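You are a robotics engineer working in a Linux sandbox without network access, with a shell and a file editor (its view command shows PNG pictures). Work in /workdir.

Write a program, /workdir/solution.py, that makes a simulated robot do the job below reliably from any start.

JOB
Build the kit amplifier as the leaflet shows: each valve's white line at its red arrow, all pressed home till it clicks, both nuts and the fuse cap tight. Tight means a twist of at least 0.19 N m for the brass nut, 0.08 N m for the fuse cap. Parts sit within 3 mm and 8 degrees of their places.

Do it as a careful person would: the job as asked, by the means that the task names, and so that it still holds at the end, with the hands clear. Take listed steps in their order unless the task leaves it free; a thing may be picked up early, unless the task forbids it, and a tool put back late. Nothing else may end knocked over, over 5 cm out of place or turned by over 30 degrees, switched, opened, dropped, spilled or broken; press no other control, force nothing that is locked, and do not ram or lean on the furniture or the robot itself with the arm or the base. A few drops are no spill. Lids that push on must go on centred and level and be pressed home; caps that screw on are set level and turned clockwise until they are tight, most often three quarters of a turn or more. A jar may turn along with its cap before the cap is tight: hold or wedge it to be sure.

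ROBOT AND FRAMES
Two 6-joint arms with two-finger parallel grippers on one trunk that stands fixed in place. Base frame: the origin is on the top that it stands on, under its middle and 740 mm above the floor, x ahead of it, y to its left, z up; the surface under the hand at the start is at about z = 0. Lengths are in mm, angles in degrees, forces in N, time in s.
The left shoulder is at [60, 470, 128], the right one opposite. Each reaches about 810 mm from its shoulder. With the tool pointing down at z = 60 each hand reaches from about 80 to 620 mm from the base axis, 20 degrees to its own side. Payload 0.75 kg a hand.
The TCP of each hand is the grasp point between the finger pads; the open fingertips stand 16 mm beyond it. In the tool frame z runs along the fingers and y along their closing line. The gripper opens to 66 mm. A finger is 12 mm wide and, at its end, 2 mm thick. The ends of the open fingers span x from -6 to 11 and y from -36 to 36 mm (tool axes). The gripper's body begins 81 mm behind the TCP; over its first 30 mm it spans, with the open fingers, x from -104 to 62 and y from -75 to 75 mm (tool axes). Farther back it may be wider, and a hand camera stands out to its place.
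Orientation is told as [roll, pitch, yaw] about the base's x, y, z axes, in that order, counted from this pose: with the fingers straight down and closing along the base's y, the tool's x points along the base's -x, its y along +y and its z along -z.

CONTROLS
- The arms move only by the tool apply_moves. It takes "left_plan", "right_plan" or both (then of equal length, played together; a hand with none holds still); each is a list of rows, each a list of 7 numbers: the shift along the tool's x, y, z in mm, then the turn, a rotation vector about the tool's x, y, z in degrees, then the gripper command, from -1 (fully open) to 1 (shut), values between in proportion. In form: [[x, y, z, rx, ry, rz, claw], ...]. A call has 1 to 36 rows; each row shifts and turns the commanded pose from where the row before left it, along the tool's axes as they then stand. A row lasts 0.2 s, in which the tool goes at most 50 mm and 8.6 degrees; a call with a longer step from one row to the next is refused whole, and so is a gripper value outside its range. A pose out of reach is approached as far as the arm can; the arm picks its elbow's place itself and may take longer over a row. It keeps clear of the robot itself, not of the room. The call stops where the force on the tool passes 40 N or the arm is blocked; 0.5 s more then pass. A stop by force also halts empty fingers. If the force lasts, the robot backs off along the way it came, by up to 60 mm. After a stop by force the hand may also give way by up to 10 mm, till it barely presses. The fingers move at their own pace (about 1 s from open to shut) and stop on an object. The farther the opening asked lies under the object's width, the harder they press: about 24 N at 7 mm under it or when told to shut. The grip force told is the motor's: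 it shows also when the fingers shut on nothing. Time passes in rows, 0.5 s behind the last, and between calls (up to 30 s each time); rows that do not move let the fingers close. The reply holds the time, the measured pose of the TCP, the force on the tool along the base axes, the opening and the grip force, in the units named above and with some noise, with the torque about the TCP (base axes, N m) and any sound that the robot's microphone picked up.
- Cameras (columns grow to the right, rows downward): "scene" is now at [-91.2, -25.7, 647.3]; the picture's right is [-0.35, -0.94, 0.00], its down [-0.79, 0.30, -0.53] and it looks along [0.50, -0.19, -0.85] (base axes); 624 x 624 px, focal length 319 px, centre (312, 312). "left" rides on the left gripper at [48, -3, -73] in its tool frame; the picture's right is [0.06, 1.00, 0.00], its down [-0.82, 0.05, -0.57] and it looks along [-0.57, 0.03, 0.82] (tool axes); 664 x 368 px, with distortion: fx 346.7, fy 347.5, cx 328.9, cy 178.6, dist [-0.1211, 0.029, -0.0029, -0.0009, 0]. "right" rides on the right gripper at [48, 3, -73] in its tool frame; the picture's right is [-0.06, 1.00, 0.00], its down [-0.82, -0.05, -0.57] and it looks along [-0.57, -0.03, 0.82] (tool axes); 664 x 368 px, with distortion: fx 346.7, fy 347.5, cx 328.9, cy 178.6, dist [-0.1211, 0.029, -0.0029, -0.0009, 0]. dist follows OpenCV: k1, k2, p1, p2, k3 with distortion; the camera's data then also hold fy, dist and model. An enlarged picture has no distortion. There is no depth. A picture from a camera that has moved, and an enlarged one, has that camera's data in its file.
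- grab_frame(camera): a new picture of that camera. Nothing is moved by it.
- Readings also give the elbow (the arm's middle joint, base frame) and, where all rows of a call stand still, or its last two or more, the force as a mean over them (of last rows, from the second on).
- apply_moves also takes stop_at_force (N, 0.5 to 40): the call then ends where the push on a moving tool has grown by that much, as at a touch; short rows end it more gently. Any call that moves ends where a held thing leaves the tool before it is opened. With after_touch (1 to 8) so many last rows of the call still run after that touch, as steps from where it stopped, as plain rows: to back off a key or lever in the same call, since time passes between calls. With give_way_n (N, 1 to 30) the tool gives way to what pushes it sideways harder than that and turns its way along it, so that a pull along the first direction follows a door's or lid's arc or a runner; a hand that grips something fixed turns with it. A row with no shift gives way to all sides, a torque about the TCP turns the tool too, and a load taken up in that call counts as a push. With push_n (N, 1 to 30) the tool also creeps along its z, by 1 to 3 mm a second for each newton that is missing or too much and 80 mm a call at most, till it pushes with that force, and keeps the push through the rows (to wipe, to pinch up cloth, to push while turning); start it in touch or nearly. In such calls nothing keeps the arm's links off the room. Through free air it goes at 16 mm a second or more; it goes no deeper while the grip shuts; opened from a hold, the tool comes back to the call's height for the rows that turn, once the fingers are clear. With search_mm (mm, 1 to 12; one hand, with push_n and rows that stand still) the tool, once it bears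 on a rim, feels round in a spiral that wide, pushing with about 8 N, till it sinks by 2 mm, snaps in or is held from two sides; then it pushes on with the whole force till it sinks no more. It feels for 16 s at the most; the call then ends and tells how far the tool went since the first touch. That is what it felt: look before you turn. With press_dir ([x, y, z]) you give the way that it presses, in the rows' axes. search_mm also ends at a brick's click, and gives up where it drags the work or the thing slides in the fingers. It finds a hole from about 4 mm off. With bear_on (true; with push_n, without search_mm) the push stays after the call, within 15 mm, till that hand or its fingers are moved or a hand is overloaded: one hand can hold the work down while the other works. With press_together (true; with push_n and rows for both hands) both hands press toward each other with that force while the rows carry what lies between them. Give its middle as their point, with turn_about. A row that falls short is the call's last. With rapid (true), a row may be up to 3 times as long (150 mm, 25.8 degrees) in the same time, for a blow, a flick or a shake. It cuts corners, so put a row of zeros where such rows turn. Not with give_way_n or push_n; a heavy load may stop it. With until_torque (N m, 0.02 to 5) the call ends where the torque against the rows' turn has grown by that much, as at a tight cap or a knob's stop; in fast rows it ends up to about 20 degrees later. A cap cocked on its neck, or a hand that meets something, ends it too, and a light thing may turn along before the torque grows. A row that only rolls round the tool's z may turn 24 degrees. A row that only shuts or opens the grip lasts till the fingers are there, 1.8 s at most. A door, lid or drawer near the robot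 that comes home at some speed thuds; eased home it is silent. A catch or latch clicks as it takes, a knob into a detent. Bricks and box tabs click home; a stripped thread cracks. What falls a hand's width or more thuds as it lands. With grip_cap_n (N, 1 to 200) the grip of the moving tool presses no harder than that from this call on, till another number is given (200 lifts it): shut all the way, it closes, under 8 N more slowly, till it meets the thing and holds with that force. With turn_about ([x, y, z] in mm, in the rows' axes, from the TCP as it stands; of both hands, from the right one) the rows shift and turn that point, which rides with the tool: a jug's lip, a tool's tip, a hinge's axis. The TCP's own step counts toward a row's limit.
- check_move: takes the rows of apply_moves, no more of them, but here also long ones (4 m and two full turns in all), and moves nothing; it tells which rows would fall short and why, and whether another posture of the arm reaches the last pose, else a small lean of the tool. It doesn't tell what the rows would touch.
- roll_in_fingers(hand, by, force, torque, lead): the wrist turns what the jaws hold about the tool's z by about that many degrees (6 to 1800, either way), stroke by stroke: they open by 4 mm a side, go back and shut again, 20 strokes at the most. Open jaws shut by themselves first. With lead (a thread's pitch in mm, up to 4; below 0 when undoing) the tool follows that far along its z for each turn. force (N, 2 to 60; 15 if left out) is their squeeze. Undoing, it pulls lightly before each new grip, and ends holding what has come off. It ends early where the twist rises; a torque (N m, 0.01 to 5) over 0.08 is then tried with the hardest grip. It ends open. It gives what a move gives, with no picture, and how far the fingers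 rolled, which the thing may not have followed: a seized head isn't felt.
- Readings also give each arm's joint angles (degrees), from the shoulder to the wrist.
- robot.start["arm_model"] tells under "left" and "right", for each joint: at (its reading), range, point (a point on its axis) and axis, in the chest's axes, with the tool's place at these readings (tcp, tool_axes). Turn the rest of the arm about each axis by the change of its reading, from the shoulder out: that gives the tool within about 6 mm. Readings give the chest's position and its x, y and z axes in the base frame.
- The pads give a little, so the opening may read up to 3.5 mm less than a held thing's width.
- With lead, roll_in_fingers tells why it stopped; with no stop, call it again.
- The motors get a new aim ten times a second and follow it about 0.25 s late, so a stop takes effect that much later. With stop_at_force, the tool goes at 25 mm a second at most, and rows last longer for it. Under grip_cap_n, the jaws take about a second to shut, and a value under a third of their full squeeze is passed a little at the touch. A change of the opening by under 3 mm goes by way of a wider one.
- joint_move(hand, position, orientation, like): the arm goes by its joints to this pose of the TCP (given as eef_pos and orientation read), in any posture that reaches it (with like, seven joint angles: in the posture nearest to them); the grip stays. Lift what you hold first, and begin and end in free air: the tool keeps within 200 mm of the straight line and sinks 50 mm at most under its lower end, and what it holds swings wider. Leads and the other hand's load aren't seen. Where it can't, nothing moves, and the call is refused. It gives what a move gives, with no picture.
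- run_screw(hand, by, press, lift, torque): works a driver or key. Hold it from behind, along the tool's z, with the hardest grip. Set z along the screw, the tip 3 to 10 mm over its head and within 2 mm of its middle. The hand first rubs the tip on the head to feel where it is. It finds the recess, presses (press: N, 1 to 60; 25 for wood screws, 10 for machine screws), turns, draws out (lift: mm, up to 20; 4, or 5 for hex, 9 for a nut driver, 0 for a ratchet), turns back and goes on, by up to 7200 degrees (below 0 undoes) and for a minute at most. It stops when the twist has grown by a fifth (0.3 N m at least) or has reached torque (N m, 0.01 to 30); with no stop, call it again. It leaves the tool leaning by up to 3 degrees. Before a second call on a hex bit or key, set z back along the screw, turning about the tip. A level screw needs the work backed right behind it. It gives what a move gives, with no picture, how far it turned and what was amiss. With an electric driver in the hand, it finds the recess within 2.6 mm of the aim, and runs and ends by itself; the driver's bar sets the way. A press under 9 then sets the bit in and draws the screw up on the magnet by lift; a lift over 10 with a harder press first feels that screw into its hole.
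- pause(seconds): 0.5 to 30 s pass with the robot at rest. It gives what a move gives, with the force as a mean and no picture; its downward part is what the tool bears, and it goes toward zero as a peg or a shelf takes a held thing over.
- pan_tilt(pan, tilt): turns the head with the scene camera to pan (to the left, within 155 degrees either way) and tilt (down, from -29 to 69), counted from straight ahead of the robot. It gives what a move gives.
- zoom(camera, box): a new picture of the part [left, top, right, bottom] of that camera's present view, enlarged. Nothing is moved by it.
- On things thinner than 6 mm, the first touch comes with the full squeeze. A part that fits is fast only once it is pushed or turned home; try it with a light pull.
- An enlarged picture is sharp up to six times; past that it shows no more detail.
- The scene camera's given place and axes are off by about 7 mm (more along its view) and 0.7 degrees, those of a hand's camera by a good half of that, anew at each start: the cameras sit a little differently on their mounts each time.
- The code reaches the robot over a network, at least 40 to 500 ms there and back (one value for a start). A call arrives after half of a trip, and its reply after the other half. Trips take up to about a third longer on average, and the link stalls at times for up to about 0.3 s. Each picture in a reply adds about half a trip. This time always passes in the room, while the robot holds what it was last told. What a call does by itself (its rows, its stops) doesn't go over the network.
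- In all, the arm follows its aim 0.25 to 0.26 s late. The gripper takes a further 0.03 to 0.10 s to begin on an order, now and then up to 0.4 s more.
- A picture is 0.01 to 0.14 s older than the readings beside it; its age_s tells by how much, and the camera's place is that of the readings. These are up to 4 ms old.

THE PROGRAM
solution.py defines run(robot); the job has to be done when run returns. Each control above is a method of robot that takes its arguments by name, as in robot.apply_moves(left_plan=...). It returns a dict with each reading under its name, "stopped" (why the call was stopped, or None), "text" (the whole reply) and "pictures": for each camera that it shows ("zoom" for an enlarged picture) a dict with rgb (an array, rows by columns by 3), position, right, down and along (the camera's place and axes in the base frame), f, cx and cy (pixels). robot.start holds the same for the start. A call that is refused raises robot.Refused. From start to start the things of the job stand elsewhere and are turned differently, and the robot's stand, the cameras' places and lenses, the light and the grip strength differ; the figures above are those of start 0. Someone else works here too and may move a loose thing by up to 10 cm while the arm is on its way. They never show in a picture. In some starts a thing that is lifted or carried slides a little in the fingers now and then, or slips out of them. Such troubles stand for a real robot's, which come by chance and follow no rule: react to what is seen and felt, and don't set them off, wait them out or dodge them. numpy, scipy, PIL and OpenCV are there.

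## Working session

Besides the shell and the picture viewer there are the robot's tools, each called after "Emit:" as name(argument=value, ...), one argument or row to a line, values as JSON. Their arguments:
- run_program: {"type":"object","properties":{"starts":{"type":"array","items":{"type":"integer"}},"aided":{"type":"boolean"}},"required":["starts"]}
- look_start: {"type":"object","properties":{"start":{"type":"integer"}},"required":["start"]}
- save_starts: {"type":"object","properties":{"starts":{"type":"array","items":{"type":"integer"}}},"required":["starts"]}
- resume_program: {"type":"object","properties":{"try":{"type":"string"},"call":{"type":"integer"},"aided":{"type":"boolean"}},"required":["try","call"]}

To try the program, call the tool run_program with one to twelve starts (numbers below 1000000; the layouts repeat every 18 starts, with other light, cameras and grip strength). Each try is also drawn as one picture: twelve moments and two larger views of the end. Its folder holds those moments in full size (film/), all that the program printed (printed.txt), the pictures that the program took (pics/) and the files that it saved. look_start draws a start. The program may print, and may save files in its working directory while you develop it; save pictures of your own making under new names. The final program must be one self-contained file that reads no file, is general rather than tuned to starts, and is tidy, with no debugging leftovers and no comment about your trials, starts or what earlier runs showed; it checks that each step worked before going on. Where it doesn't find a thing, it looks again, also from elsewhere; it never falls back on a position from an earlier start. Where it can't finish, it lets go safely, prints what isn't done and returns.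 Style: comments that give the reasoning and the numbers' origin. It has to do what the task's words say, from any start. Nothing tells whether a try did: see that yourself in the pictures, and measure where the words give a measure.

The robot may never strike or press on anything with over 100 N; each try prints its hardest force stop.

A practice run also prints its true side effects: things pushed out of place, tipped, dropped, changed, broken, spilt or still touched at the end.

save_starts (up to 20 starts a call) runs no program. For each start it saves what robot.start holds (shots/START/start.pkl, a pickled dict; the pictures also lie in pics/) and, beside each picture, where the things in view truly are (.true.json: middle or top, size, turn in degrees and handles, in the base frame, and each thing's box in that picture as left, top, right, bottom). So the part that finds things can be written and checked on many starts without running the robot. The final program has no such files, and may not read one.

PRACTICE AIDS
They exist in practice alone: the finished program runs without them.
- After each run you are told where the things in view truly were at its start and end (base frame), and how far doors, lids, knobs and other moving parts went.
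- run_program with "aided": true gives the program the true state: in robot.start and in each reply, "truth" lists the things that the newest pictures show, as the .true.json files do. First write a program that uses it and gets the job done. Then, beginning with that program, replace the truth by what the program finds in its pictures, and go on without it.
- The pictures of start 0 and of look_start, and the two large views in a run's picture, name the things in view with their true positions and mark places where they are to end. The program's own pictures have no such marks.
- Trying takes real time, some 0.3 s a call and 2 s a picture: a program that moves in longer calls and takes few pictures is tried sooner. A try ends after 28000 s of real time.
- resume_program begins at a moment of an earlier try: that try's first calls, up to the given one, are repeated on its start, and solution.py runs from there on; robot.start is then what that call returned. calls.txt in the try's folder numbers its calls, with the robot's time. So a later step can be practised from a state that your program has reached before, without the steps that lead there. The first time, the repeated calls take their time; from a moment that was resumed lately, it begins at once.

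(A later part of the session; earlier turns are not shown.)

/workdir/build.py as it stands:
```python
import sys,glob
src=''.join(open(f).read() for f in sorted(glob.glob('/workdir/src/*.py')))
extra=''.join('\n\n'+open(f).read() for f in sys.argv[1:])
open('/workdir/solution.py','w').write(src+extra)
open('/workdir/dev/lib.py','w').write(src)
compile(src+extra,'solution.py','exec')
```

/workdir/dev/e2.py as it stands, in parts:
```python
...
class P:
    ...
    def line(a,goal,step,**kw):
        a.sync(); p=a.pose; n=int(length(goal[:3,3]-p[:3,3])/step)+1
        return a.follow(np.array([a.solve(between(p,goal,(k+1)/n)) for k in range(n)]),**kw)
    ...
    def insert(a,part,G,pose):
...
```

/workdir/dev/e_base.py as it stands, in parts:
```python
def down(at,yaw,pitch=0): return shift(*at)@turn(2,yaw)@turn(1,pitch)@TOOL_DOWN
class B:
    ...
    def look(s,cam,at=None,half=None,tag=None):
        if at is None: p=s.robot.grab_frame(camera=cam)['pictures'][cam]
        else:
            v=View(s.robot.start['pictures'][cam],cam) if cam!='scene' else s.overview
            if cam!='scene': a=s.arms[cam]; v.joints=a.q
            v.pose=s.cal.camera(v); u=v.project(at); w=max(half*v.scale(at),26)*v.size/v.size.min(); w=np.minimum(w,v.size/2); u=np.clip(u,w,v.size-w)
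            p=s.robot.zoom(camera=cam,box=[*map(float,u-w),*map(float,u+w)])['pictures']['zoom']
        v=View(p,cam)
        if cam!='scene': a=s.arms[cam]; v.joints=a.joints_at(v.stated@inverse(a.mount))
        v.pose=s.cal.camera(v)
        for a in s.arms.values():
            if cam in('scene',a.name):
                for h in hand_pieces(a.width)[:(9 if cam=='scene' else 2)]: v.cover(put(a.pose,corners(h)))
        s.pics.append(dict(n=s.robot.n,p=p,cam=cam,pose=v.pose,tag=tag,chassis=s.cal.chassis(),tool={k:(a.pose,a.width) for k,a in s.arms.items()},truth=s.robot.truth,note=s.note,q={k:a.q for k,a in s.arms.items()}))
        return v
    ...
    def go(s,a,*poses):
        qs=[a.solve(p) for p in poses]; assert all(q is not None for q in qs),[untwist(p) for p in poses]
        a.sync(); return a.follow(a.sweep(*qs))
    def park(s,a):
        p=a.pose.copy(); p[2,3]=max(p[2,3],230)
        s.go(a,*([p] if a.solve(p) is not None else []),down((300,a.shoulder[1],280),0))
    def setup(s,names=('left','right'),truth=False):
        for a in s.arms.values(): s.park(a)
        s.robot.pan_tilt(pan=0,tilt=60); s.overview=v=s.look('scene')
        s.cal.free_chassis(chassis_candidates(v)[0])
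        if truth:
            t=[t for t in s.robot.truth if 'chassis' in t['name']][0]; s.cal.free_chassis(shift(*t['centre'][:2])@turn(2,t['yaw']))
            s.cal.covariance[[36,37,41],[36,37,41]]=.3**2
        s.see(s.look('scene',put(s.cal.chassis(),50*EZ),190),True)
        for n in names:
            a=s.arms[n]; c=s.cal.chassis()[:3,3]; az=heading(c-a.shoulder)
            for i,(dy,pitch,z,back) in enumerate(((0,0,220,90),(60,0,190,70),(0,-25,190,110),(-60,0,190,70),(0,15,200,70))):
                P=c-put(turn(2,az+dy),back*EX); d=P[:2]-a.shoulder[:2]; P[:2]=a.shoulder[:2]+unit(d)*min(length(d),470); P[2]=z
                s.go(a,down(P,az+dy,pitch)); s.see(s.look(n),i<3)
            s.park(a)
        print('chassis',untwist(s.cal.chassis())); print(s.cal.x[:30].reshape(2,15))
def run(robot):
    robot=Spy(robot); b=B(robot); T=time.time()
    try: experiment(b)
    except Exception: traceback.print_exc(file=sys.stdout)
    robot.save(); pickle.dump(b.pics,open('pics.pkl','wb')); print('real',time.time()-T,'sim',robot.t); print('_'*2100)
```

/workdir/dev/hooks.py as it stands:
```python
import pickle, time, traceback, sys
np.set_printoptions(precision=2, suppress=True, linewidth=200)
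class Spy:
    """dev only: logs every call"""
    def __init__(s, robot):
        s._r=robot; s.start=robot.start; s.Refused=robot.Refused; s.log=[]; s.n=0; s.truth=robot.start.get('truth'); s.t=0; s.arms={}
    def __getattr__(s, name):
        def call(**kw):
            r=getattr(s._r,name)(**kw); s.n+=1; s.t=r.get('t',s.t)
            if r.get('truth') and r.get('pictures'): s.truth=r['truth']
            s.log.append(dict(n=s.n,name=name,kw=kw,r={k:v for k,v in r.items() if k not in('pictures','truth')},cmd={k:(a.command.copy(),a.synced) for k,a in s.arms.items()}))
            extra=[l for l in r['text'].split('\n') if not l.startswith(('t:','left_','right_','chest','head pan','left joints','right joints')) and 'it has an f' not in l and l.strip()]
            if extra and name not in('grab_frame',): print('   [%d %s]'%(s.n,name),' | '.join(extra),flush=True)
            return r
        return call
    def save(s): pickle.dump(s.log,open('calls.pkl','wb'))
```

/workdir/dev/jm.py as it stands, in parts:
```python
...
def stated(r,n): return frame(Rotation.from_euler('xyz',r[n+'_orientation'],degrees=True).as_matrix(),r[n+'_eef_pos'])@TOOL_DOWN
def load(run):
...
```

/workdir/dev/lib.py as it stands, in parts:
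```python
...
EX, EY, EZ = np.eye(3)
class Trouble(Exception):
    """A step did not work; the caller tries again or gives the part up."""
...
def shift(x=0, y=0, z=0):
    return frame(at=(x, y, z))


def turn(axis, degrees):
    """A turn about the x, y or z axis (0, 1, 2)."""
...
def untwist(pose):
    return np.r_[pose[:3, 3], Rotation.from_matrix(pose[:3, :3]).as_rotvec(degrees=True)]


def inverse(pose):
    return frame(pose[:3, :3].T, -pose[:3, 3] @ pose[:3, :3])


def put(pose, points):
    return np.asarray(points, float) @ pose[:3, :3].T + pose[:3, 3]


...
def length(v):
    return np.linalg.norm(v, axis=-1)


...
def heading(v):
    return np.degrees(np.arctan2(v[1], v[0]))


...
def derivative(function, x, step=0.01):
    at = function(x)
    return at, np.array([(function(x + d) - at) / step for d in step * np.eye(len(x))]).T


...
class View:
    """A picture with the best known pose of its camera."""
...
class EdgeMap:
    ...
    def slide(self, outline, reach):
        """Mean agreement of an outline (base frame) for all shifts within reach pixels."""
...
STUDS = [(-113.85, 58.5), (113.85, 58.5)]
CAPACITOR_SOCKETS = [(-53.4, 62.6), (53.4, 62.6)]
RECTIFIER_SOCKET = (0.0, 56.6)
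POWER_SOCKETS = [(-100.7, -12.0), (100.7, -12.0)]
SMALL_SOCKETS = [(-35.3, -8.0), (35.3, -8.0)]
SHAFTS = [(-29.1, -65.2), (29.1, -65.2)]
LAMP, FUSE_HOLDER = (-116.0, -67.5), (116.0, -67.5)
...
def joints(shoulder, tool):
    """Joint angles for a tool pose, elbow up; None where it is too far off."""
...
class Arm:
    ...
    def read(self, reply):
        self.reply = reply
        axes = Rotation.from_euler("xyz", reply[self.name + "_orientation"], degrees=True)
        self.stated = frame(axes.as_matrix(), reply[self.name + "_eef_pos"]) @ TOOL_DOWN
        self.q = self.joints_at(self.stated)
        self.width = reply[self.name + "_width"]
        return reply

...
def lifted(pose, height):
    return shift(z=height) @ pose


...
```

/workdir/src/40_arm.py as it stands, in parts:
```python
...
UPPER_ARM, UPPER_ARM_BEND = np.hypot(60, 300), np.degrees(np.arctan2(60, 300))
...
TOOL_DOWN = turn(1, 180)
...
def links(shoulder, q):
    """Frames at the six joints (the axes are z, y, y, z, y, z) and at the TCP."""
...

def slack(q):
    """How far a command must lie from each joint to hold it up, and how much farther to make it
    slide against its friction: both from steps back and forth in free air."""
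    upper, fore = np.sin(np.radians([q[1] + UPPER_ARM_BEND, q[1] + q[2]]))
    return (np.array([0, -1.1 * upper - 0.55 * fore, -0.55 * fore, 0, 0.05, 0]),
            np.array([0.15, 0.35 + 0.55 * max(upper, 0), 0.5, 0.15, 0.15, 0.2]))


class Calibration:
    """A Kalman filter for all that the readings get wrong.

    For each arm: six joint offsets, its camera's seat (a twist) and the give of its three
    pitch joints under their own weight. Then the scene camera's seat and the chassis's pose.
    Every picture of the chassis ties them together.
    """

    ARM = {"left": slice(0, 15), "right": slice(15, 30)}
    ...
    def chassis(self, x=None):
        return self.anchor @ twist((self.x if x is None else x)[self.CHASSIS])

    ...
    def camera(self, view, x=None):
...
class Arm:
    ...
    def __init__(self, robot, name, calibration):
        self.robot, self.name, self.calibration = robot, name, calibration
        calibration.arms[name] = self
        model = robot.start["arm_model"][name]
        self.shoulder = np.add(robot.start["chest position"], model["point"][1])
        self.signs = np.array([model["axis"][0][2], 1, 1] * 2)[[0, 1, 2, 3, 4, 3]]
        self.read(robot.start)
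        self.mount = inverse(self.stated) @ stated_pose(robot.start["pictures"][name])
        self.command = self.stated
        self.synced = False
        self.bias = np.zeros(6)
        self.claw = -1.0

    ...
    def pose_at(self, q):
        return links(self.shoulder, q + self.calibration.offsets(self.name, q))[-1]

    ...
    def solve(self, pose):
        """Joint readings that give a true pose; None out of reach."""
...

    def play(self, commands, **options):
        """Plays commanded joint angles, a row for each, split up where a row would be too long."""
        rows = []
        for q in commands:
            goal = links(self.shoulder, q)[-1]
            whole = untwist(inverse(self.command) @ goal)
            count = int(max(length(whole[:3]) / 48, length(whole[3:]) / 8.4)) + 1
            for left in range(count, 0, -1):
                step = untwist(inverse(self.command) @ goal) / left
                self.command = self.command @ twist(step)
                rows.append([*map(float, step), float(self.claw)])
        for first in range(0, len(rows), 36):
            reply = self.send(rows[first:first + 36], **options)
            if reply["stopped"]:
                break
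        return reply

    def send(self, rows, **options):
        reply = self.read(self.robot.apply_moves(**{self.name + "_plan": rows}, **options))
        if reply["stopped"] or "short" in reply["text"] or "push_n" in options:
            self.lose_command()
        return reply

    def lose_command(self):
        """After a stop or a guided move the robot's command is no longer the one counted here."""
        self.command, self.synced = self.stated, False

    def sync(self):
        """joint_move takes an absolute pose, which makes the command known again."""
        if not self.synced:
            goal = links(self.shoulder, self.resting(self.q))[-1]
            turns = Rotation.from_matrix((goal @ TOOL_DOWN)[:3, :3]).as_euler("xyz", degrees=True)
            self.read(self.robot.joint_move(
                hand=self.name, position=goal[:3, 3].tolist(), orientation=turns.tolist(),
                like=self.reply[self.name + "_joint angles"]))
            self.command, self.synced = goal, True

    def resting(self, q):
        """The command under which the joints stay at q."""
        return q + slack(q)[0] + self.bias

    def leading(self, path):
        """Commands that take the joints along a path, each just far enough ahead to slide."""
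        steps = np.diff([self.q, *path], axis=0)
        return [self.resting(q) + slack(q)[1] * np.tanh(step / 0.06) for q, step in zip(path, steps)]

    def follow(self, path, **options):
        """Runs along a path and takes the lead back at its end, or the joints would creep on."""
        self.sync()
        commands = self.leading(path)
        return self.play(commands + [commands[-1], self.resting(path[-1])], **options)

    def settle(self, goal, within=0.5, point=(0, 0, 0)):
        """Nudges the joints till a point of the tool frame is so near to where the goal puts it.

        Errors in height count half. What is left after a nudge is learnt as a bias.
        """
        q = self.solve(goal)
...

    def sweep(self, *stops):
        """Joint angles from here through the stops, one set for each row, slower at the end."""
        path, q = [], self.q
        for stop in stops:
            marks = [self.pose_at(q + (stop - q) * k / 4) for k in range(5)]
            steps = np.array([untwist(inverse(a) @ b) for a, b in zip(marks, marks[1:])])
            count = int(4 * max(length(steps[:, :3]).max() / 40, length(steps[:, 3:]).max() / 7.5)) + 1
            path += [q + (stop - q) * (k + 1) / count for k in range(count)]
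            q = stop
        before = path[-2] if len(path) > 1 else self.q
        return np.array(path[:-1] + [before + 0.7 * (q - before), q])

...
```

```bash
cd /workdir && cat > tmp/n.py <<'E'
exec(open('/workdir/dev/jm.py').read().split("if __name__")[0])
L=pickle.load(open('runs/009_start10/calls.pkl','rb'))
k=0
for e in L[125:215]:
    r=e['r']
    if 'left_eef_pos' not in r: continue
    n='left'
    S=np.array([60,470 if n=='left' else -470,127.7]); q=joints(S,stated(r,n)); c=joints(S,e['cmd'][n][0])
    told=np.delete(r[n+'_joint angles'],2)*(-1,1,1,-1,1,-1)
    print(e['n'],e['name'][:5],'L' if 'left_plan' in e['kw'] else ' ',r['t'],'q-told',q-told,'c-q',c-q,e['cmd'][n][1],told)
E
python3 tmp/n.py | head -70
```

```text
126 apply L 226.0 q-told [ 0.01 -0.07  0.05 -0.02 -0.03  0.04] c-q [-0.04 -1.33 -1.84  0.12  0.43 -0.08] True [-56.   37.8  52.   -1.   88.3  -2.5]
127 apply L 227.3 q-told [ 0.04 -0.11  0.18  0.03 -0.11 -0.03] c-q [-0.06 -1.27 -1.36  0.03  0.6   0.05] True [-56.1  37.8  51.1  -0.9  88.3  -2.6]
128 apply L 228.7 q-told [-0.03 -0.15  0.22  0.01 -0.11 -0.1 ] c-q [-0.05 -1.21 -1.89  0.04  0.73  0.15] True [-56.1  37.8  51.7  -0.9  88.3  -2.6]
129 apply L 229.9 q-told [-0.03 -0.17  0.15 -0.02 -0.02 -0.01] c-q [-0.07 -1.14 -1.63  0.06  0.07  0.14] True [-56.1  37.8  51.4  -0.9  89.   -2.6]
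130 apply L 231.2 q-told [-0.02 -0.1   0.05  0.    0.   -0.1 ] c-q [-0.1  -1.16 -1.43  0.05  0.07  0.16] True [-56.1  37.8  51.3  -0.9  88.7  -2.5]
133 apply L 236.9 q-told [-0.03 -0.2   0.23 -0.   -0.06 -0.07] c-q [ 0.01 -1.15 -3.51 -0.25  4.44  0.03] True [-56.2  37.9  53.2  -0.6  84.4  -2.4]
135 roll_   257.7 q-told [ 0.06 -0.14  0.13 -0.02  0.08  0.03] c-q [   0.21    2.14   -5.61   -0.18    2.36 -172.6 ] False [-56.5  35.7  58.9  -0.4  81.9 170.1]
137 roll_   299.5 q-told [ 0.01 -0.08  0.01 -0.03  0.09 -0.01] c-q [ 0.14  0.24 -0.58 -0.09  1.29 63.94] False [-56.6  35.4  59.6  -0.3  80.6 106.2]
139 roll_   326.7 q-told [-0.01  0.   -0.11  0.07  0.22 -0.04] c-q [  0.12  -0.38   0.92  -0.6   -1.83 -68.87] False [-56.7  35.7  58.8   0.2  82.3 175.1]
141 joint   327.9 q-told [ 0.   -0.04  0.01 -0.05  0.04 -0.02] c-q [-0.01 -0.15  0.28  0.02 -0.32 -0.02] False [-56.7  35.9  58.4   0.3  82.8 175.1]
142 apply L 329.2 q-told [-0.03 -0.03  0.01 -0.02  0.14 -0.07] c-q [-0.03 -1.34 -0.67 -0.06 -0.29  0.14] True [-56.7  35.9  57.8   0.4  83.  175.1]
144 apply L 339.1 q-told [ 0.05 -0.11  0.05 -0.06 -0.08 -0.06] c-q [ -0.01   7.01  11.89  -0.06 -19.98   0.01] True [-101.    -8.3  110.6   -0.7   74.9    6.7]
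145 apply L 341.3 q-told [-0.02 -0.16  0.08 -0.04 -0.08 -0.06] c-q [ 0.06 -0.64 -0.63 -0.18  0.11 -0.09] True [-101.    -0.6  123.1   -0.6   54.8    6.8]
147 apply L 342.9 q-told [-0.08 -0.12  0.01  0.04 -0.05 -0.08] c-q [ 0.12 -0.66 -0.34 -0.16 -0.06  0.13] True [-101.     1.1  124.2   -0.7   51.9    6.6]
148 apply L 345.0 q-told [ 0.07 -0.12  0.14  0.03  0.01 -0.04] c-q [ 0.07 -0.66 -0.43 -0.25 -0.04  0.09] True [-101.1    5.   126.4   -0.6   45.7    6.6]
149 apply L 346.3 q-told [ 0.03 -0.13  0.1  -0.04 -0.03 -0.09] c-q [ 0.18 -0.71 -0.3  -0.13  0.11  0.13] True [-101.1    5.   126.8   -0.8   45.4    6.6]
150 apply L 347.6 q-told [ 0.04 -0.14  0.02 -0.01 -0.03  0.01] c-q [ 0.14 -0.65 -0.51 -0.17  0.29  0.14] True [-101.     4.9  127.4   -0.8   45.2    6.5]
151 apply L 348.9 q-told [ 0.01 -0.21  0.12  0.06 -0.05 -0.1 ] c-q [-0.01 -0.58 -0.56 -0.17 -0.3   0.17] True [-100.8    4.9  127.4   -0.9   45.9    6.6]
152 apply L 350.2 q-told [ 0.04 -0.19  0.16 -0.04 -0.02  0.03] c-q [-0.09 -0.56 -0.51 -0.19  0.21 -0.04] True [-100.8    4.9  127.3   -0.8   45.1    6.7]
153 apply L 351.4 q-told [ 0.03 -0.16  0.08 -0.07 -0.04  0.04] c-q [ 0.04 -0.57 -0.5   0.13 -0.14 -0.15] True [-101.     4.9  127.4   -1.1   45.6    6.7]
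154 apply L 352.7 q-told [-0.01 -0.14  0.11  0.02 -0.02 -0.1 ] c-q [ 0.08 -0.59 -0.43 -0.17 -0.26 -0.01] True [-101.     4.9  127.3   -0.9   45.7    6.7]
155 apply L 354.6 q-told [ 0.01 -0.14  0.14  0.06 -0.01 -0.15] c-q [-0.04 -0.87 -0.5  -0.01  0.19  0.1 ] True [-101.     1.3  125.    -1.1   51.7    6.7]
157 apply L 360.0 q-told [ 0.03 -0.11  0.13  0.05 -0.02 -0.  ] c-q [-0.2  -1.11 -0.61 -0.25 -0.03 -0.06] True [-81.8  29.1  83.6  -0.9  65.3  -6.2]
158 apply L 361.7 q-told [-0.01 -0.08  0.05 -0.01  0.02 -0.03] c-q [-0.16 -1.17 -0.5  -0.1  -0.26 -0.03] True [-81.8  30.9  85.1  -1.   62.2  -6.2]
159 apply L 363.0 q-told [ 0.06 -0.13  0.1  -0.04  0.03  0.06] c-q [-0.1  -1.14 -0.5  -0.23 -0.04  0.13] True [-82.   30.9  85.1  -0.8  61.8  -6.5]
160 apply L 364.7 q-told [ 0.04 -0.17  0.19 -0.   -0.12 -0.06] c-q [-0.08 -0.68 -0.89 -0.27  0.18  0.26] True [-82.   30.9  85.7  -0.8  61.   -6.5]
161 apply L 365.8 q-told [ 0.03 -0.16  0.15  0.08 -0.1  -0.01] c-q [-0.07 -0.69 -0.85 -0.15  0.16  0.21] True [-82.   30.9  85.7  -1.   61.   -6.5]
162 apply L 367.7 q-told [ 0.04 -0.05 -0.02 -0.05  0.04  0.05] c-q [-0.1  -1.21 -0.57  0.    0.21  0.14] True [-82.   27.4  82.5  -1.   67.4  -6.7]
164 apply L 373.3 q-told [ 0.07 -0.05 -0.03 -0.    0.08 -0.05] c-q [ 0.35 -0.21 -0.61 -0.1  -0.19  0.22] True [ -1.  -22.2 102.2  -0.9  97.6  -0.2]
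165 apply   378.7 q-told [ 0.02 -0.09  0.04 -0.    0.04 -0.  ] c-q [ 0.3  -0.18 -0.58 -0.1  -0.15  0.17] True [ -0.9 -22.2 102.1  -0.9  97.6  -0.2]
167 apply   380.4 q-told [ 0.02 -0.06  0.   -0.    0.06 -0.  ] c-q [ 0.3  -0.2  -0.54 -0.1  -0.16  0.17] True [ -0.9 -22.2 102.1  -0.9  97.6  -0.2]
168 apply   382.3 q-told [ 0.04 -0.06 -0.02 -0.01  0.08  0.02] c-q [ 0.28 -0.2  -0.52 -0.1  -0.18  0.15] True [ -0.9 -22.2 102.1  -0.9  97.6  -0.2]
169 apply   383.6 q-told [ 0.04 -0.06 -0.02 -0.01  0.08  0.02] c-q [ 0.28 -0.2  -0.52 -0.1  -0.18  0.15] True [ -0.9 -22.2 102.1  -0.9  97.6  -0.2]
170 apply   385.6 q-told [ 0.04 -0.05 -0.01 -0.01 -0.05  0.02] c-q [ 0.28 -0.22 -0.53 -0.1  -0.16  0.15] True [ -0.9 -22.2 102.1  -0.9  97.7  -0.2]
172 apply   390.0 q-told [ 0.07 -0.04  0.07 -0.01 -0.03 -0.05] c-q [ 0.26 -0.22 -0.51 -0.09 -0.18  0.13] True [ -0.9 -22.2 102.   -0.9  97.7  -0.1]
173 apply   391.4 q-told [ 0.07 -0.04  0.07 -0.01 -0.03 -0.05] c-q [ 0.26 -0.22 -0.51 -0.09 -0.18  0.13] True [ -0.9 -22.2 102.   -0.9  97.7  -0.1]
174 apply   392.7 q-told [ 0.07 -0.04  0.07 -0.01 -0.03 -0.05] c-q [ 0.26 -0.22 -0.51 -0.09 -0.18  0.13] True [ -0.9 -22.2 102.   -0.9  97.7  -0.1]
175 apply   394.0 q-told [-0.01 -0.04  0.07 -0.01 -0.03 -0.03] c-q [ 0.23 -0.22 -0.51 -0.09 -0.18  0.1 ] True [ -0.8 -22.2 102.   -0.9  97.7  -0.1]
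176 apply   395.3 q-told [-0.01 -0.04  0.05 -0.01 -0.01 -0.03] c-q [ 0.23 -0.22 -0.49 -0.09 -0.2   0.1 ] True [ -0.8 -22.2 102.   -0.9  97.7  -0.1]
177 apply   396.6 q-told [-0.01 -0.04  0.05 -0.01 -0.01 -0.03] c-q [ 0.23 -0.22 -0.49 -0.09 -0.2   0.1 ] True [ -0.8 -22.2 102.   -0.9  97.7  -0.1]
180 apply   415.3 q-told [ 0.07 -0.12  0.01 -0.01  0.01  0.04] c-q [ 0.16 -0.24 -0.45 -0.09 -0.22  0.03] True [ -0.8 -22.1 102.   -0.9  97.7  -0.1]
182 roll_   482.9 q-told [-0.03 -0.14  0.02 -0.01  0.01 -0.06] c-q [ 0.16 -0.22 -0.46 -0.09 -0.22  0.03] True [ -0.7 -22.1 102.   -0.9  97.7  -0. ]
184 roll_   550.0 q-told [-0.01 -0.14  0.02 -0.01  0.01 -0.03] c-q [ 0.13 -0.22 -0.46 -0.09 -0.22  0.01] True [ -0.7 -22.1 102.   -0.9  97.7  -0. ]
186 roll_   603.8 q-told [-0.01 -0.14  0.02 -0.01  0.01 -0.03] c-q [ 0.13 -0.22 -0.46 -0.09 -0.22  0.01] True [ -0.7 -22.1 102.   -0.9  97.7  -0. ]
188 joint   605.0 q-told [-0.01 -0.14  0.02 -0.01  0.01 -0.03] c-q [ 0.13 -0.22 -0.46 -0.09 -0.22  0.01] True [ -0.7 -22.1 102.   -0.9  97.7  -0. ]
189 apply   606.1 q-told [-0.01 -0.14  0.02 -0.01  0.01 -0.03] c-q [ 0.13 -0.22 -0.46 -0.09 -0.22  0.01] True [ -0.7 -22.1 102.   -0.9  97.7  -0. ]
190 apply   608.4 q-told [-0.01 -0.14  0.02 -0.01  0.01 -0.03] c-q [ 0.13 -0.22 -0.46 -0.09 -0.22  0.01] True [ -0.7 -22.1 102.   -0.9  97.7  -0. ]
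192 apply   613.9 q-told [-0.01 -0.14  0.02 -0.01  0.01 -0.03] c-q [ 0.13 -0.22 -0.46 -0.09 -0.22  0.01] True [ -0.7 -22.1 102.   -0.9  97.7  -0. ]
193 apply L 616.9 q-told [-0.07 -0.09  0.04 -0.06 -0.05 -0.09] c-q [-0.09 -0.31 -0.42 -0.04 -0.27  0.17] True [-55.2 -14.9 132.3  -0.9  60.3  -5.9]
195 apply L 618.5 q-told [ 0.04 -0.1   0.06 -0.03  0.05  0.02] c-q [-0.01  0.05 -0.64 -0.17 -0.12  0.37] True [-55.4 -13.3 134.6  -0.8  56.   -6.2]
196 apply L 620.4 q-told [ 0.02 -0.05  0.06 -0.02  0.1  -0.03] c-q [ 0.11 -0.4  -0.37 -0.18 -0.24  0.42] True [-55.5  -9.  137.4  -0.8  49.1  -6.2]
197 apply L 621.7 q-told [ 0.03 -0.05  0.03 -0.02  0.03 -0.02] c-q [ 0.2  -0.41 -0.37 -0.2  -0.23  0.61] True [-55.5  -9.  137.5  -0.8  49.1  -6.2]
198 apply L 623.0 q-told [ 0.05 -0.06  0.05 -0.06  0.02 -0.02] c-q [ 0.19 -0.4  -0.39 -0.06 -0.12  0.1 ] True [-55.5  -9.  137.5  -0.9  49.   -5.7]
199 apply L 624.9 q-told [ 0.04 -0.16  0.12  0.01  0.05  0.05] c-q [ 0.01 -0.49 -0.67 -0.22  0.06  0.33] True [-55.5 -12.7 134.6  -0.9  55.7  -5.9]
201 apply L 630.1 q-told [ 0.03 -0.07  0.02 -0.07  0.09 -0.07] c-q [ 0.14 -0.73 -0.36 -0.32 -0.03  0.19] True [-28.2  -2.8  96.2 -41.3 104.3 113.2]
203 apply L 636.8 q-told [ 0.04 -0.09  0.01 -0.03  0.04 -0.06] c-q [ 0.13 -0.71 -0.35 -0.27  0.32  0.28] True [-28.2  -2.8  96.2 -41.4 104.  -66.9]
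205 apply L 642.0 q-told [ 0.02 -0.12  0.11 -0.03 -0.03 -0.04] c-q [-0.34 -1.01 -0.79  0.13 -0.08 -0.17] True [-81.6  27.   81.7  -1.2  69.   -5.8]
206 apply L 643.8 q-told [-0.02 -0.17  0.14 -0.05  0.01  0.02] c-q [-0.3  -1.45 -0.19 -0.05 -0.35 -0.12] True [-81.6  29.   83.   -1.   65.8  -5.9]
207 apply L 645.0 q-told [ 0.02 -0.14  0.07 -0.01  0.05 -0.1 ] c-q [-0.19 -1.65  0.04 -0.15 -0.29  0.13] True [-81.9  29.   83.   -0.9  65.6  -6.2]
208 apply L 646.6 q-told [ 0.01 -0.07 -0.01 -0.03  0.05 -0.02] c-q [-0.21 -1.8   0.12  0.06 -0.21 -0.12] True [-81.9  28.9  83.2  -1.1  65.5  -6. ]
209 apply L 647.9 q-told [ 0.03 -0.08  0.15 -0.   -0.08 -0.05] c-q [-0.25 -1.55 -0.2   0.02  0.06 -0.19] True [-81.9  28.5  83.5  -1.   65.4  -6. ]
210 apply L 649.6 q-told [ 0.03 -0.09  0.08  0.02 -0.01 -0.04] c-q [-0.25 -1.16 -0.24 -0.   -0.08 -0.2 ] True [-81.9  28.5  84.   -1.   64.7  -6. ]
211 apply L 650.7 q-told [ 0.04 -0.1   0.11  0.01 -0.03  0.01] c-q [-0.26 -1.15 -0.27  0.11 -0.06 -0.25] True [-81.9  28.5  84.   -1.1  64.7  -6. ]
212 apply L 652.6 q-told [-0.01 -0.11  0.12 -0.   -0.05 -0.14] c-q [-0.14 -1.42 -0.47 -0.02  0.31  0.21] True [-81.9  25.4  80.2  -1.1  71.3  -6.1]
214 apply L 657.9 q-told [ 0.03 -0.09  0.15  0.   -0.07 -0.06] c-q [ 0.49 -0.69 -0.53 -0.21 -0.09  0.3 ] True [ -1.2 -22.2 102.5  -0.7  97.5  -0.3]
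215 apply   663.0 q-told [-0.04 -0.06  0.07  0.   -0.02 -0.03] c-q [ 0.47 -0.72 -0.45 -0.21 -0.14  0.28] True [ -1.1 -22.2 102.5  -0.7  97.5  -0.3]
```

```bash
cd /workdir
python3 - <<'E'
import json,glob,numpy as np
import sys; sys.path.insert(0,'dev')
from lib import *
P={}
for n in range(18):
    T={}
    for f in glob.glob(f'shots/{n}/pics/*.true.json'):
        for t in json.load(open(f))['things']: T[t['name'],tuple(t['centre'])]=t
    c=[t for t in T.values() if 'chassis' in t['name']][0]; C=shift(*c['centre'][:2])@turn(2,c['yaw'])
    d=lambda at: int(min(length(put(C,(*at,0))[:2]-(60,s*470)) for s in(-1,1)))
    print(n,c['centre'][:2],c['yaw'],'studs',[d(a) for a in STUDS],'caps',[d(a) for a in CAPACITOR_SOCKETS],'rect',d(RECTIFIER_SOCKET),'small',[d(a) for a in SMALL_SOCKETS],'pow',[d(a) for a in POWER_SOCKETS],'fuse',d(FUSE_HOLDER),'lamp',d(LAMP),'kn',[d(a) for a in SHAFTS],len(T))
    for t in T.values(): P.setdefault(t['name'],[]).append(t['centre'])
for k,v in P.items(): v=np.array(v); print(k,len(v),v.min(0),v.max(0))
E
grep -n -i 'short\|refus' runs/009_start9/printed.txt | cut -c1-400 | head
```

```text
0 [218.0, -177.0] 2.0 studs [350, 446] caps [368, 414] rect 382 small [309, 345] pow [283, 384] fuse 359 lamp 225 kn [262, 297] 16
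1 [215.0, -124.0] -79.0 studs [506, 339] caps [459, 380] rect 414 small [404, 345] pow [459, 293] fuse 245 lamp 451 kn [372, 319] 16
2 [310.0, -20.0] -90.0 studs [486, 456] caps [536, 504] rect 544 small [515, 480] pow [456, 422] fuse 380 lamp 416 kn [496, 459] 16
3 [310.0, -20.0] -90.0 studs [486, 456] caps [536, 504] rect 544 small [515, 480] pow [456, 422] fuse 380 lamp 416 kn [496, 459] 16
4 [267.0, -21.0] -87.0 studs [455, 433] caps [509, 483] rect 523 small [496, 459] pow [434, 401] fuse 360 lamp 401 kn [486, 440] 16
5 [267.0, -23.0] -16.0 studs [421, 574] caps [452, 525] rect 491 small [480, 491] pow [475, 506] fuse 461 lamp 421 kn [424, 434] 16
6 [250.0, -67.0] -88.0 studs [486, 385] caps [522, 434] rect 474 small [473, 410] pow [470, 352] fuse 311 lamp 439 kn [447, 392] 16
7 [303.0, -8.0] -90.0 studs [472, 460] caps [523, 510] rect 550 small [501, 487] pow [442, 428] fuse 387 lamp 402 kn [482, 467] 16
8 [333.0, -22.0] -92.0 studs [507, 466] caps [555, 515] rect 554 small [528, 490] pow [472, 432] fuse 390 lamp 428 kn [505, 469] 16
9 [310.0, -70.0] -90.0 studs [526, 420] caps [550, 466] rect 503 small [498, 437] pow [499, 382] fuse 337 lamp 461 kn [467, 414] 16
10 [285.0, -74.0] -99.0 studs [533, 381] caps [528, 434] rect 478 small [486, 419] pow [498, 357] fuse 323 lamp 454 kn [465, 408] 16
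11 [211.0, -126.0] 86.0 studs [249, 472] caps [307, 412] rect 360 small [345, 411] pow [288, 475] fuse 508 lamp 306 kn [377, 428] 16
12 [219.0, -170.0] -178.0 studs [368, 242] caps [321, 259] rect 291 small [365, 330] pow [408, 313] fuse 365 lamp 460 kn [410, 385] 16
13 [297.0, -33.0] -87.0 studs [482, 444] caps [536, 491] rect 528 small [520, 462] pow [459, 407] fuse 362 lamp 423 kn [493, 440] 16
14 [310.0, -70.0] -90.0 studs [526, 420] caps [550, 466] rect 503 small [498, 437] pow [499, 382] fuse 337 lamp 461 kn [467, 414] 16
15 [320.0, -4.0] -90.0 studs [480, 474] caps [530, 523] rect 563 small [505, 499] pow [448, 441] fuse 399 lamp 406 kn [485, 478] 16
16 [259.0, -37.0] -2.0 studs [453, 551] caps [466, 513] rect 493 small [456, 484] pow [435, 513] fuse 477 lamp 378 kn [405, 430] 16
17 [296.0, -81.0] 5.0 studs [452, 572] caps [480, 537] rect 501 small [428, 470] pow [392, 512] fuse 487 lamp 336 kn [385, 424] 16
amplifier chassis 18 [ 211. -177.   54.] [333.  -4.  54.]
output transformer 36 [  37. -109.   22.] [512. 413.  22.]
fuse 9 [ 310. -571.   20.] [ 310. -371.   20.]
brass nut 36 [  4. -19.   7.] [374. 322.   7.]
plug-in capacitor 36 [  57. -164.   14.] [518. 416.  29.]
rectifier valve 18 [ 322. -405.   18.] [ 546. -277.   57.]
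small valve 36 [ 105. -515.   10.] [ 416. -138.   37.]
valve shield 36 [   4. -569.   24.] [491.   9.  24.]
power valve 36 [ 185. -609.   15.] [ 565. -177.   53.]
fuse cap 18 [  -9. -575.   15.] [ 273. -238.   15.]
pointer knob 9 [ 89. 162.  10.] [551. 326.  10.]
77:   [136 apply_moves] left hand out of reach, approached as far as the arm can: row 5 (row 5: the arm would meet the robot's body; short by 6.0 mm and 0.0 degrees)
78:   [138 apply_moves] left hand out of reach, approached as far as the arm can: row 1 (row 1: the arm would meet the robot's body; short by 9.0 mm and 1.0 degrees)
79:   [140 apply_moves] left hand out of reach, approached as far as the arm can: row 1 (row 1: the arm would meet the robot's body; short by 10.0 mm and 1.0 degrees)
107:Refused: it found no way there; nothing moved
133:Refused: it found no way there; nothing moved
159:Refused: it found no way there; nothing moved
```

```bash
cd /workdir && python3 - <<'E'
s=open('src/40_arm.py').read()
a=s.index('def slack(q):'); b=s.index('class Calibration:')
s=s[:a]+'''def slack(q):
    """How far each joint hangs from its command, and how far its friction lets it trail.

    Both follow the levers of the links' weights; the factors are fitted to steps in free air.
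    """
    a = np.radians([q[1] + UPPER_ARM_BEND, q[1] + q[2], q[3], q[4]])
    (upper, fore, roll, pitch), c = np.sin(a), np.cos(a)
    hand = fore * c[3] + c[1] * pitch * c[2]
    sag = (0, 1.1 * upper + 0.6 * fore + 0.1 * hand, 0.55 * fore + 0.1 * hand,
           -0.55 * fore * pitch * roll, 0.35 * (c[1] * pitch + fore * c[3] * c[2]), 0)
    band = 0.25, max(0.48 * (upper + fore + 0.67 * hand) - 0.05, 0.15), 0.45, 0.15, 0.1, 0.22
    return np.array(sag), np.array(band)


'''+s[b:]
a=s.index('    def send(self, rows'); b=s.index('    def sweep(self')
s=s[:a]+'''    def send(self, rows, **options):
        reply = self.read(self.robot.apply_moves(**{self.name + "_plan": rows}, **options))
        if reply["stopped"] or "out of reach" in reply["text"] or "push_n" in options:
            # After a stop or a guided move the robot's command is only roughly known.
            self.command, self.synced = self.stated, False
        return reply

    def sync(self):
        """joint_move takes an absolute pose, which makes the command known again. For free air."""
        if self.synced:
            return
        goal = links(self.shoulder, self.resting(self.q))[-1]
        turns = Rotation.from_matrix((goal @ TOOL_DOWN)[:3, :3]).as_euler("xyz", degrees=True)
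        try:
            self.read(self.robot.joint_move(
                hand=self.name, position=goal[:3, 3].tolist(), orientation=turns.tolist(),
                like=self.reply[self.name + "_joint angles"]))
            self.command, self.synced = goal, True
        except self.robot.Refused:
            pass

    def resting(self, q):
        """The command under which the joints stay at q."""
        return q - slack(q)[0] - self.extra[:, 0]

    def follow(self, path, touching=False, **options):
        """Runs along joint angles, each command just far enough ahead to make its joint slide.

        The lead is taken back at the end, or the joints would creep on.
        """
        steps = np.diff([self.q, *path], axis=0)
        ways = np.tanh(steps / 0.06)
        commands = [self.resting(q) + (slack(q)[1] - self.extra[:, 1]) * way
                    for q, way in zip(path, ways)]
        reply = self.play(commands + [commands[-1], self.resting(path[-1])], **options)
        if not (touching or reply["stopped"] or "out of reach" in reply["text"]):
            self.learn(self.q - path[-1], ways[-1], abs(steps).sum())
        return reply

    def learn(self, miss, way, travelled):
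        """A Kalman filter for each joint: how much more it hangs and how much less it trails than
        slack() says. A joint lands within about 0.12 degree; its sag drifts as the arm travels."""
        self.doubt[:, 0, 0] += min(0.001 * travelled, 0.05)
        self.doubt[:, 1, 1] += 0.0005
        slopes = np.stack([np.ones(6), way], 1) * (abs(way) > 0.8)[:, None]
        both = (self.doubt @ slopes[..., None])[..., 0]
        gain = both / ((both * slopes).sum(1) + 0.12 ** 2)[:, None]
        self.extra = np.clip(self.extra + gain * miss[:, None], (-3, -0.4), (3, 0.2))
        self.doubt -= gain[:, :, None] * both[:, None]

    def settle(self, goal, within=0.8, point=(0, 0, 0)):
        """Nudges the joints till a point of the tool frame is so near to where the goal puts it.

        Errors in height count half. The wrist joints jump by 0.3 degree when they break free, so
        they are left alone once the tool points right to 0.8 degree.
        """
        for nudges in range(7):
            miss = put(goal, point) - put(self.pose, point)
            askew = length(untwist(inverse(goal) @ self.pose)[3:]) > 0.8
            if nudges == 6 or not askew and length(miss * (1, 1, 0.5)) < within:
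                return length(miss * (1, 1, 0.5))
            if askew:
                self.follow([self.reach(goal)])
            else:
                _, slopes = derivative(
                    lambda q: put(self.pose_at(np.r_[q, self.q[3:]]), point), self.q[:3])
                self.follow([self.q + np.r_[np.linalg.solve(slopes, miss), 0, 0, 0]])

'''+s[b:]
s=s.replace('''        self.bias = np.zeros(6)
''','''        self.extra, self.doubt = np.zeros((6, 2)), np.tile(np.diag([0.3, 0.1]) ** 2, (6, 1, 1))
''')
s=s.replace('''    def play(self, commands''','''    def reach(self, pose):
        q = self.solve(pose)
        if q is None:
            raise Trouble("out of reach")
        return q

    def play(self, commands''')
open('src/40_arm.py','w').write(s)
E
cat > dev/e3.py <<'E'
def experiment(b):
    rb=b.robot; b.setup()
    b.look('scene',tag='overview'); f=b.overview.focal[0]; w=int(.48*f)
    for j in (-1,0):
        for i in (-2,-1,0,1):
            p=rb.zoom(camera='scene',box=[312+i*w,322+j*w,312+(i+1)*w,322+(j+1)*w])['pictures']['zoom']
            b.pics.append(dict(p=p,cam='scene',pose=b.cal.camera(View(p,'scene')),tag='tile',truth=rb.truth,chassis=b.cal.chassis(),tool={k:(a.pose,a.width) for k,a in b.arms.items()},q={k:a.q for k,a in b.arms.items()}))
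    for pan in (70,-70,0):
        rb.pan_tilt(pan=pan,tilt=60); b.look('scene',tag='pan')
    seen={}
    for p in b.pics:
        for t in p['truth']: seen[t['name'],tuple(t['centre'])]=t
    for t in seen.values():
        if t['tilt']>5 and ('valve' in t['name'] or 'capac' in t['name']) or t['name']=='fuse':
            c=np.array(t['centre']); a=min(b.arms.values(),key=lambda a:length(a.shoulder-c)); az=heading(c-a.shoulder); b.note=t
            for dy in ((0,90) if t['name']!='fuse' else (0,)):
                for pitch in (0,-10,-20,-30):
                    T=shift(c[0],c[1],0)@turn(2,az)@turn(1,pitch)@turn(2,dy)@shift(-30,0,150)@TOOL_DOWN
                    if a.solve(T) is not None: break
                else: continue
                U=lifted(T,40); b.go(a,*([U] if dy==0 and a.solve(U) is not None else []),T); b.look(a.name,tag='lying')
            if t['name']!='fuse': b.note=t; b.park(a); b.look('scene',c,60,tag='lyingzoom')
    for a in b.arms.values():
        for r,dz in ((520,-25),(400,-25)):
            az=heading(b.cal.chassis()[:3,3]-a.shoulder); P=a.shoulder+put(turn(2,az),r*EX); P[2]=200; T=down(P,az); b.go(a,T); T=lifted(T,dz)
            a.follow(np.array([a.solve(lifted(T,z)) for z in (20,15,10,5,0)])); n=rb.n; pt=(0,0,50); e0=put(a.pose,pt)-put(T,pt)
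            m=a.settle(T,0.4,pt); print('settle',a.name,r,e0,round(m,2),rb.n-n,a.extra.T.ravel())
        b.park(a)
E
sed -i 's/; print(.see.,v.camera.*$//; s/^        print(.see.,v.camera.*$/        s.sup=getattr(s,"sup",[])+[round(f.support,2)]/' dev/e_base.py
sed -i "s/print('chassis',untwist(s.cal.chassis())); print(s.cal.x\[:30\].reshape(2,15))/print('chassis',untwist(s.cal.chassis()),min(s.sup))/; s/; print('_'\*2100)//" dev/e_base.py
python3 build.py dev/hooks.py dev/e_base.py dev/e3.py; grep -n "sup\|chassis'," dev/e_base.py
```

```text
29:        s.sup=getattr(s,"sup",[])+[round(f.support,2)]
30:        if f.support>.5: s.cal.learn(v,f,sl,no); s.pics[-1]['pose']=v.pose; s.pics[-1]['chassis']=s.cal.chassis()
52:        print('chassis',untwist(s.cal.chassis()),min(s.sup))
```

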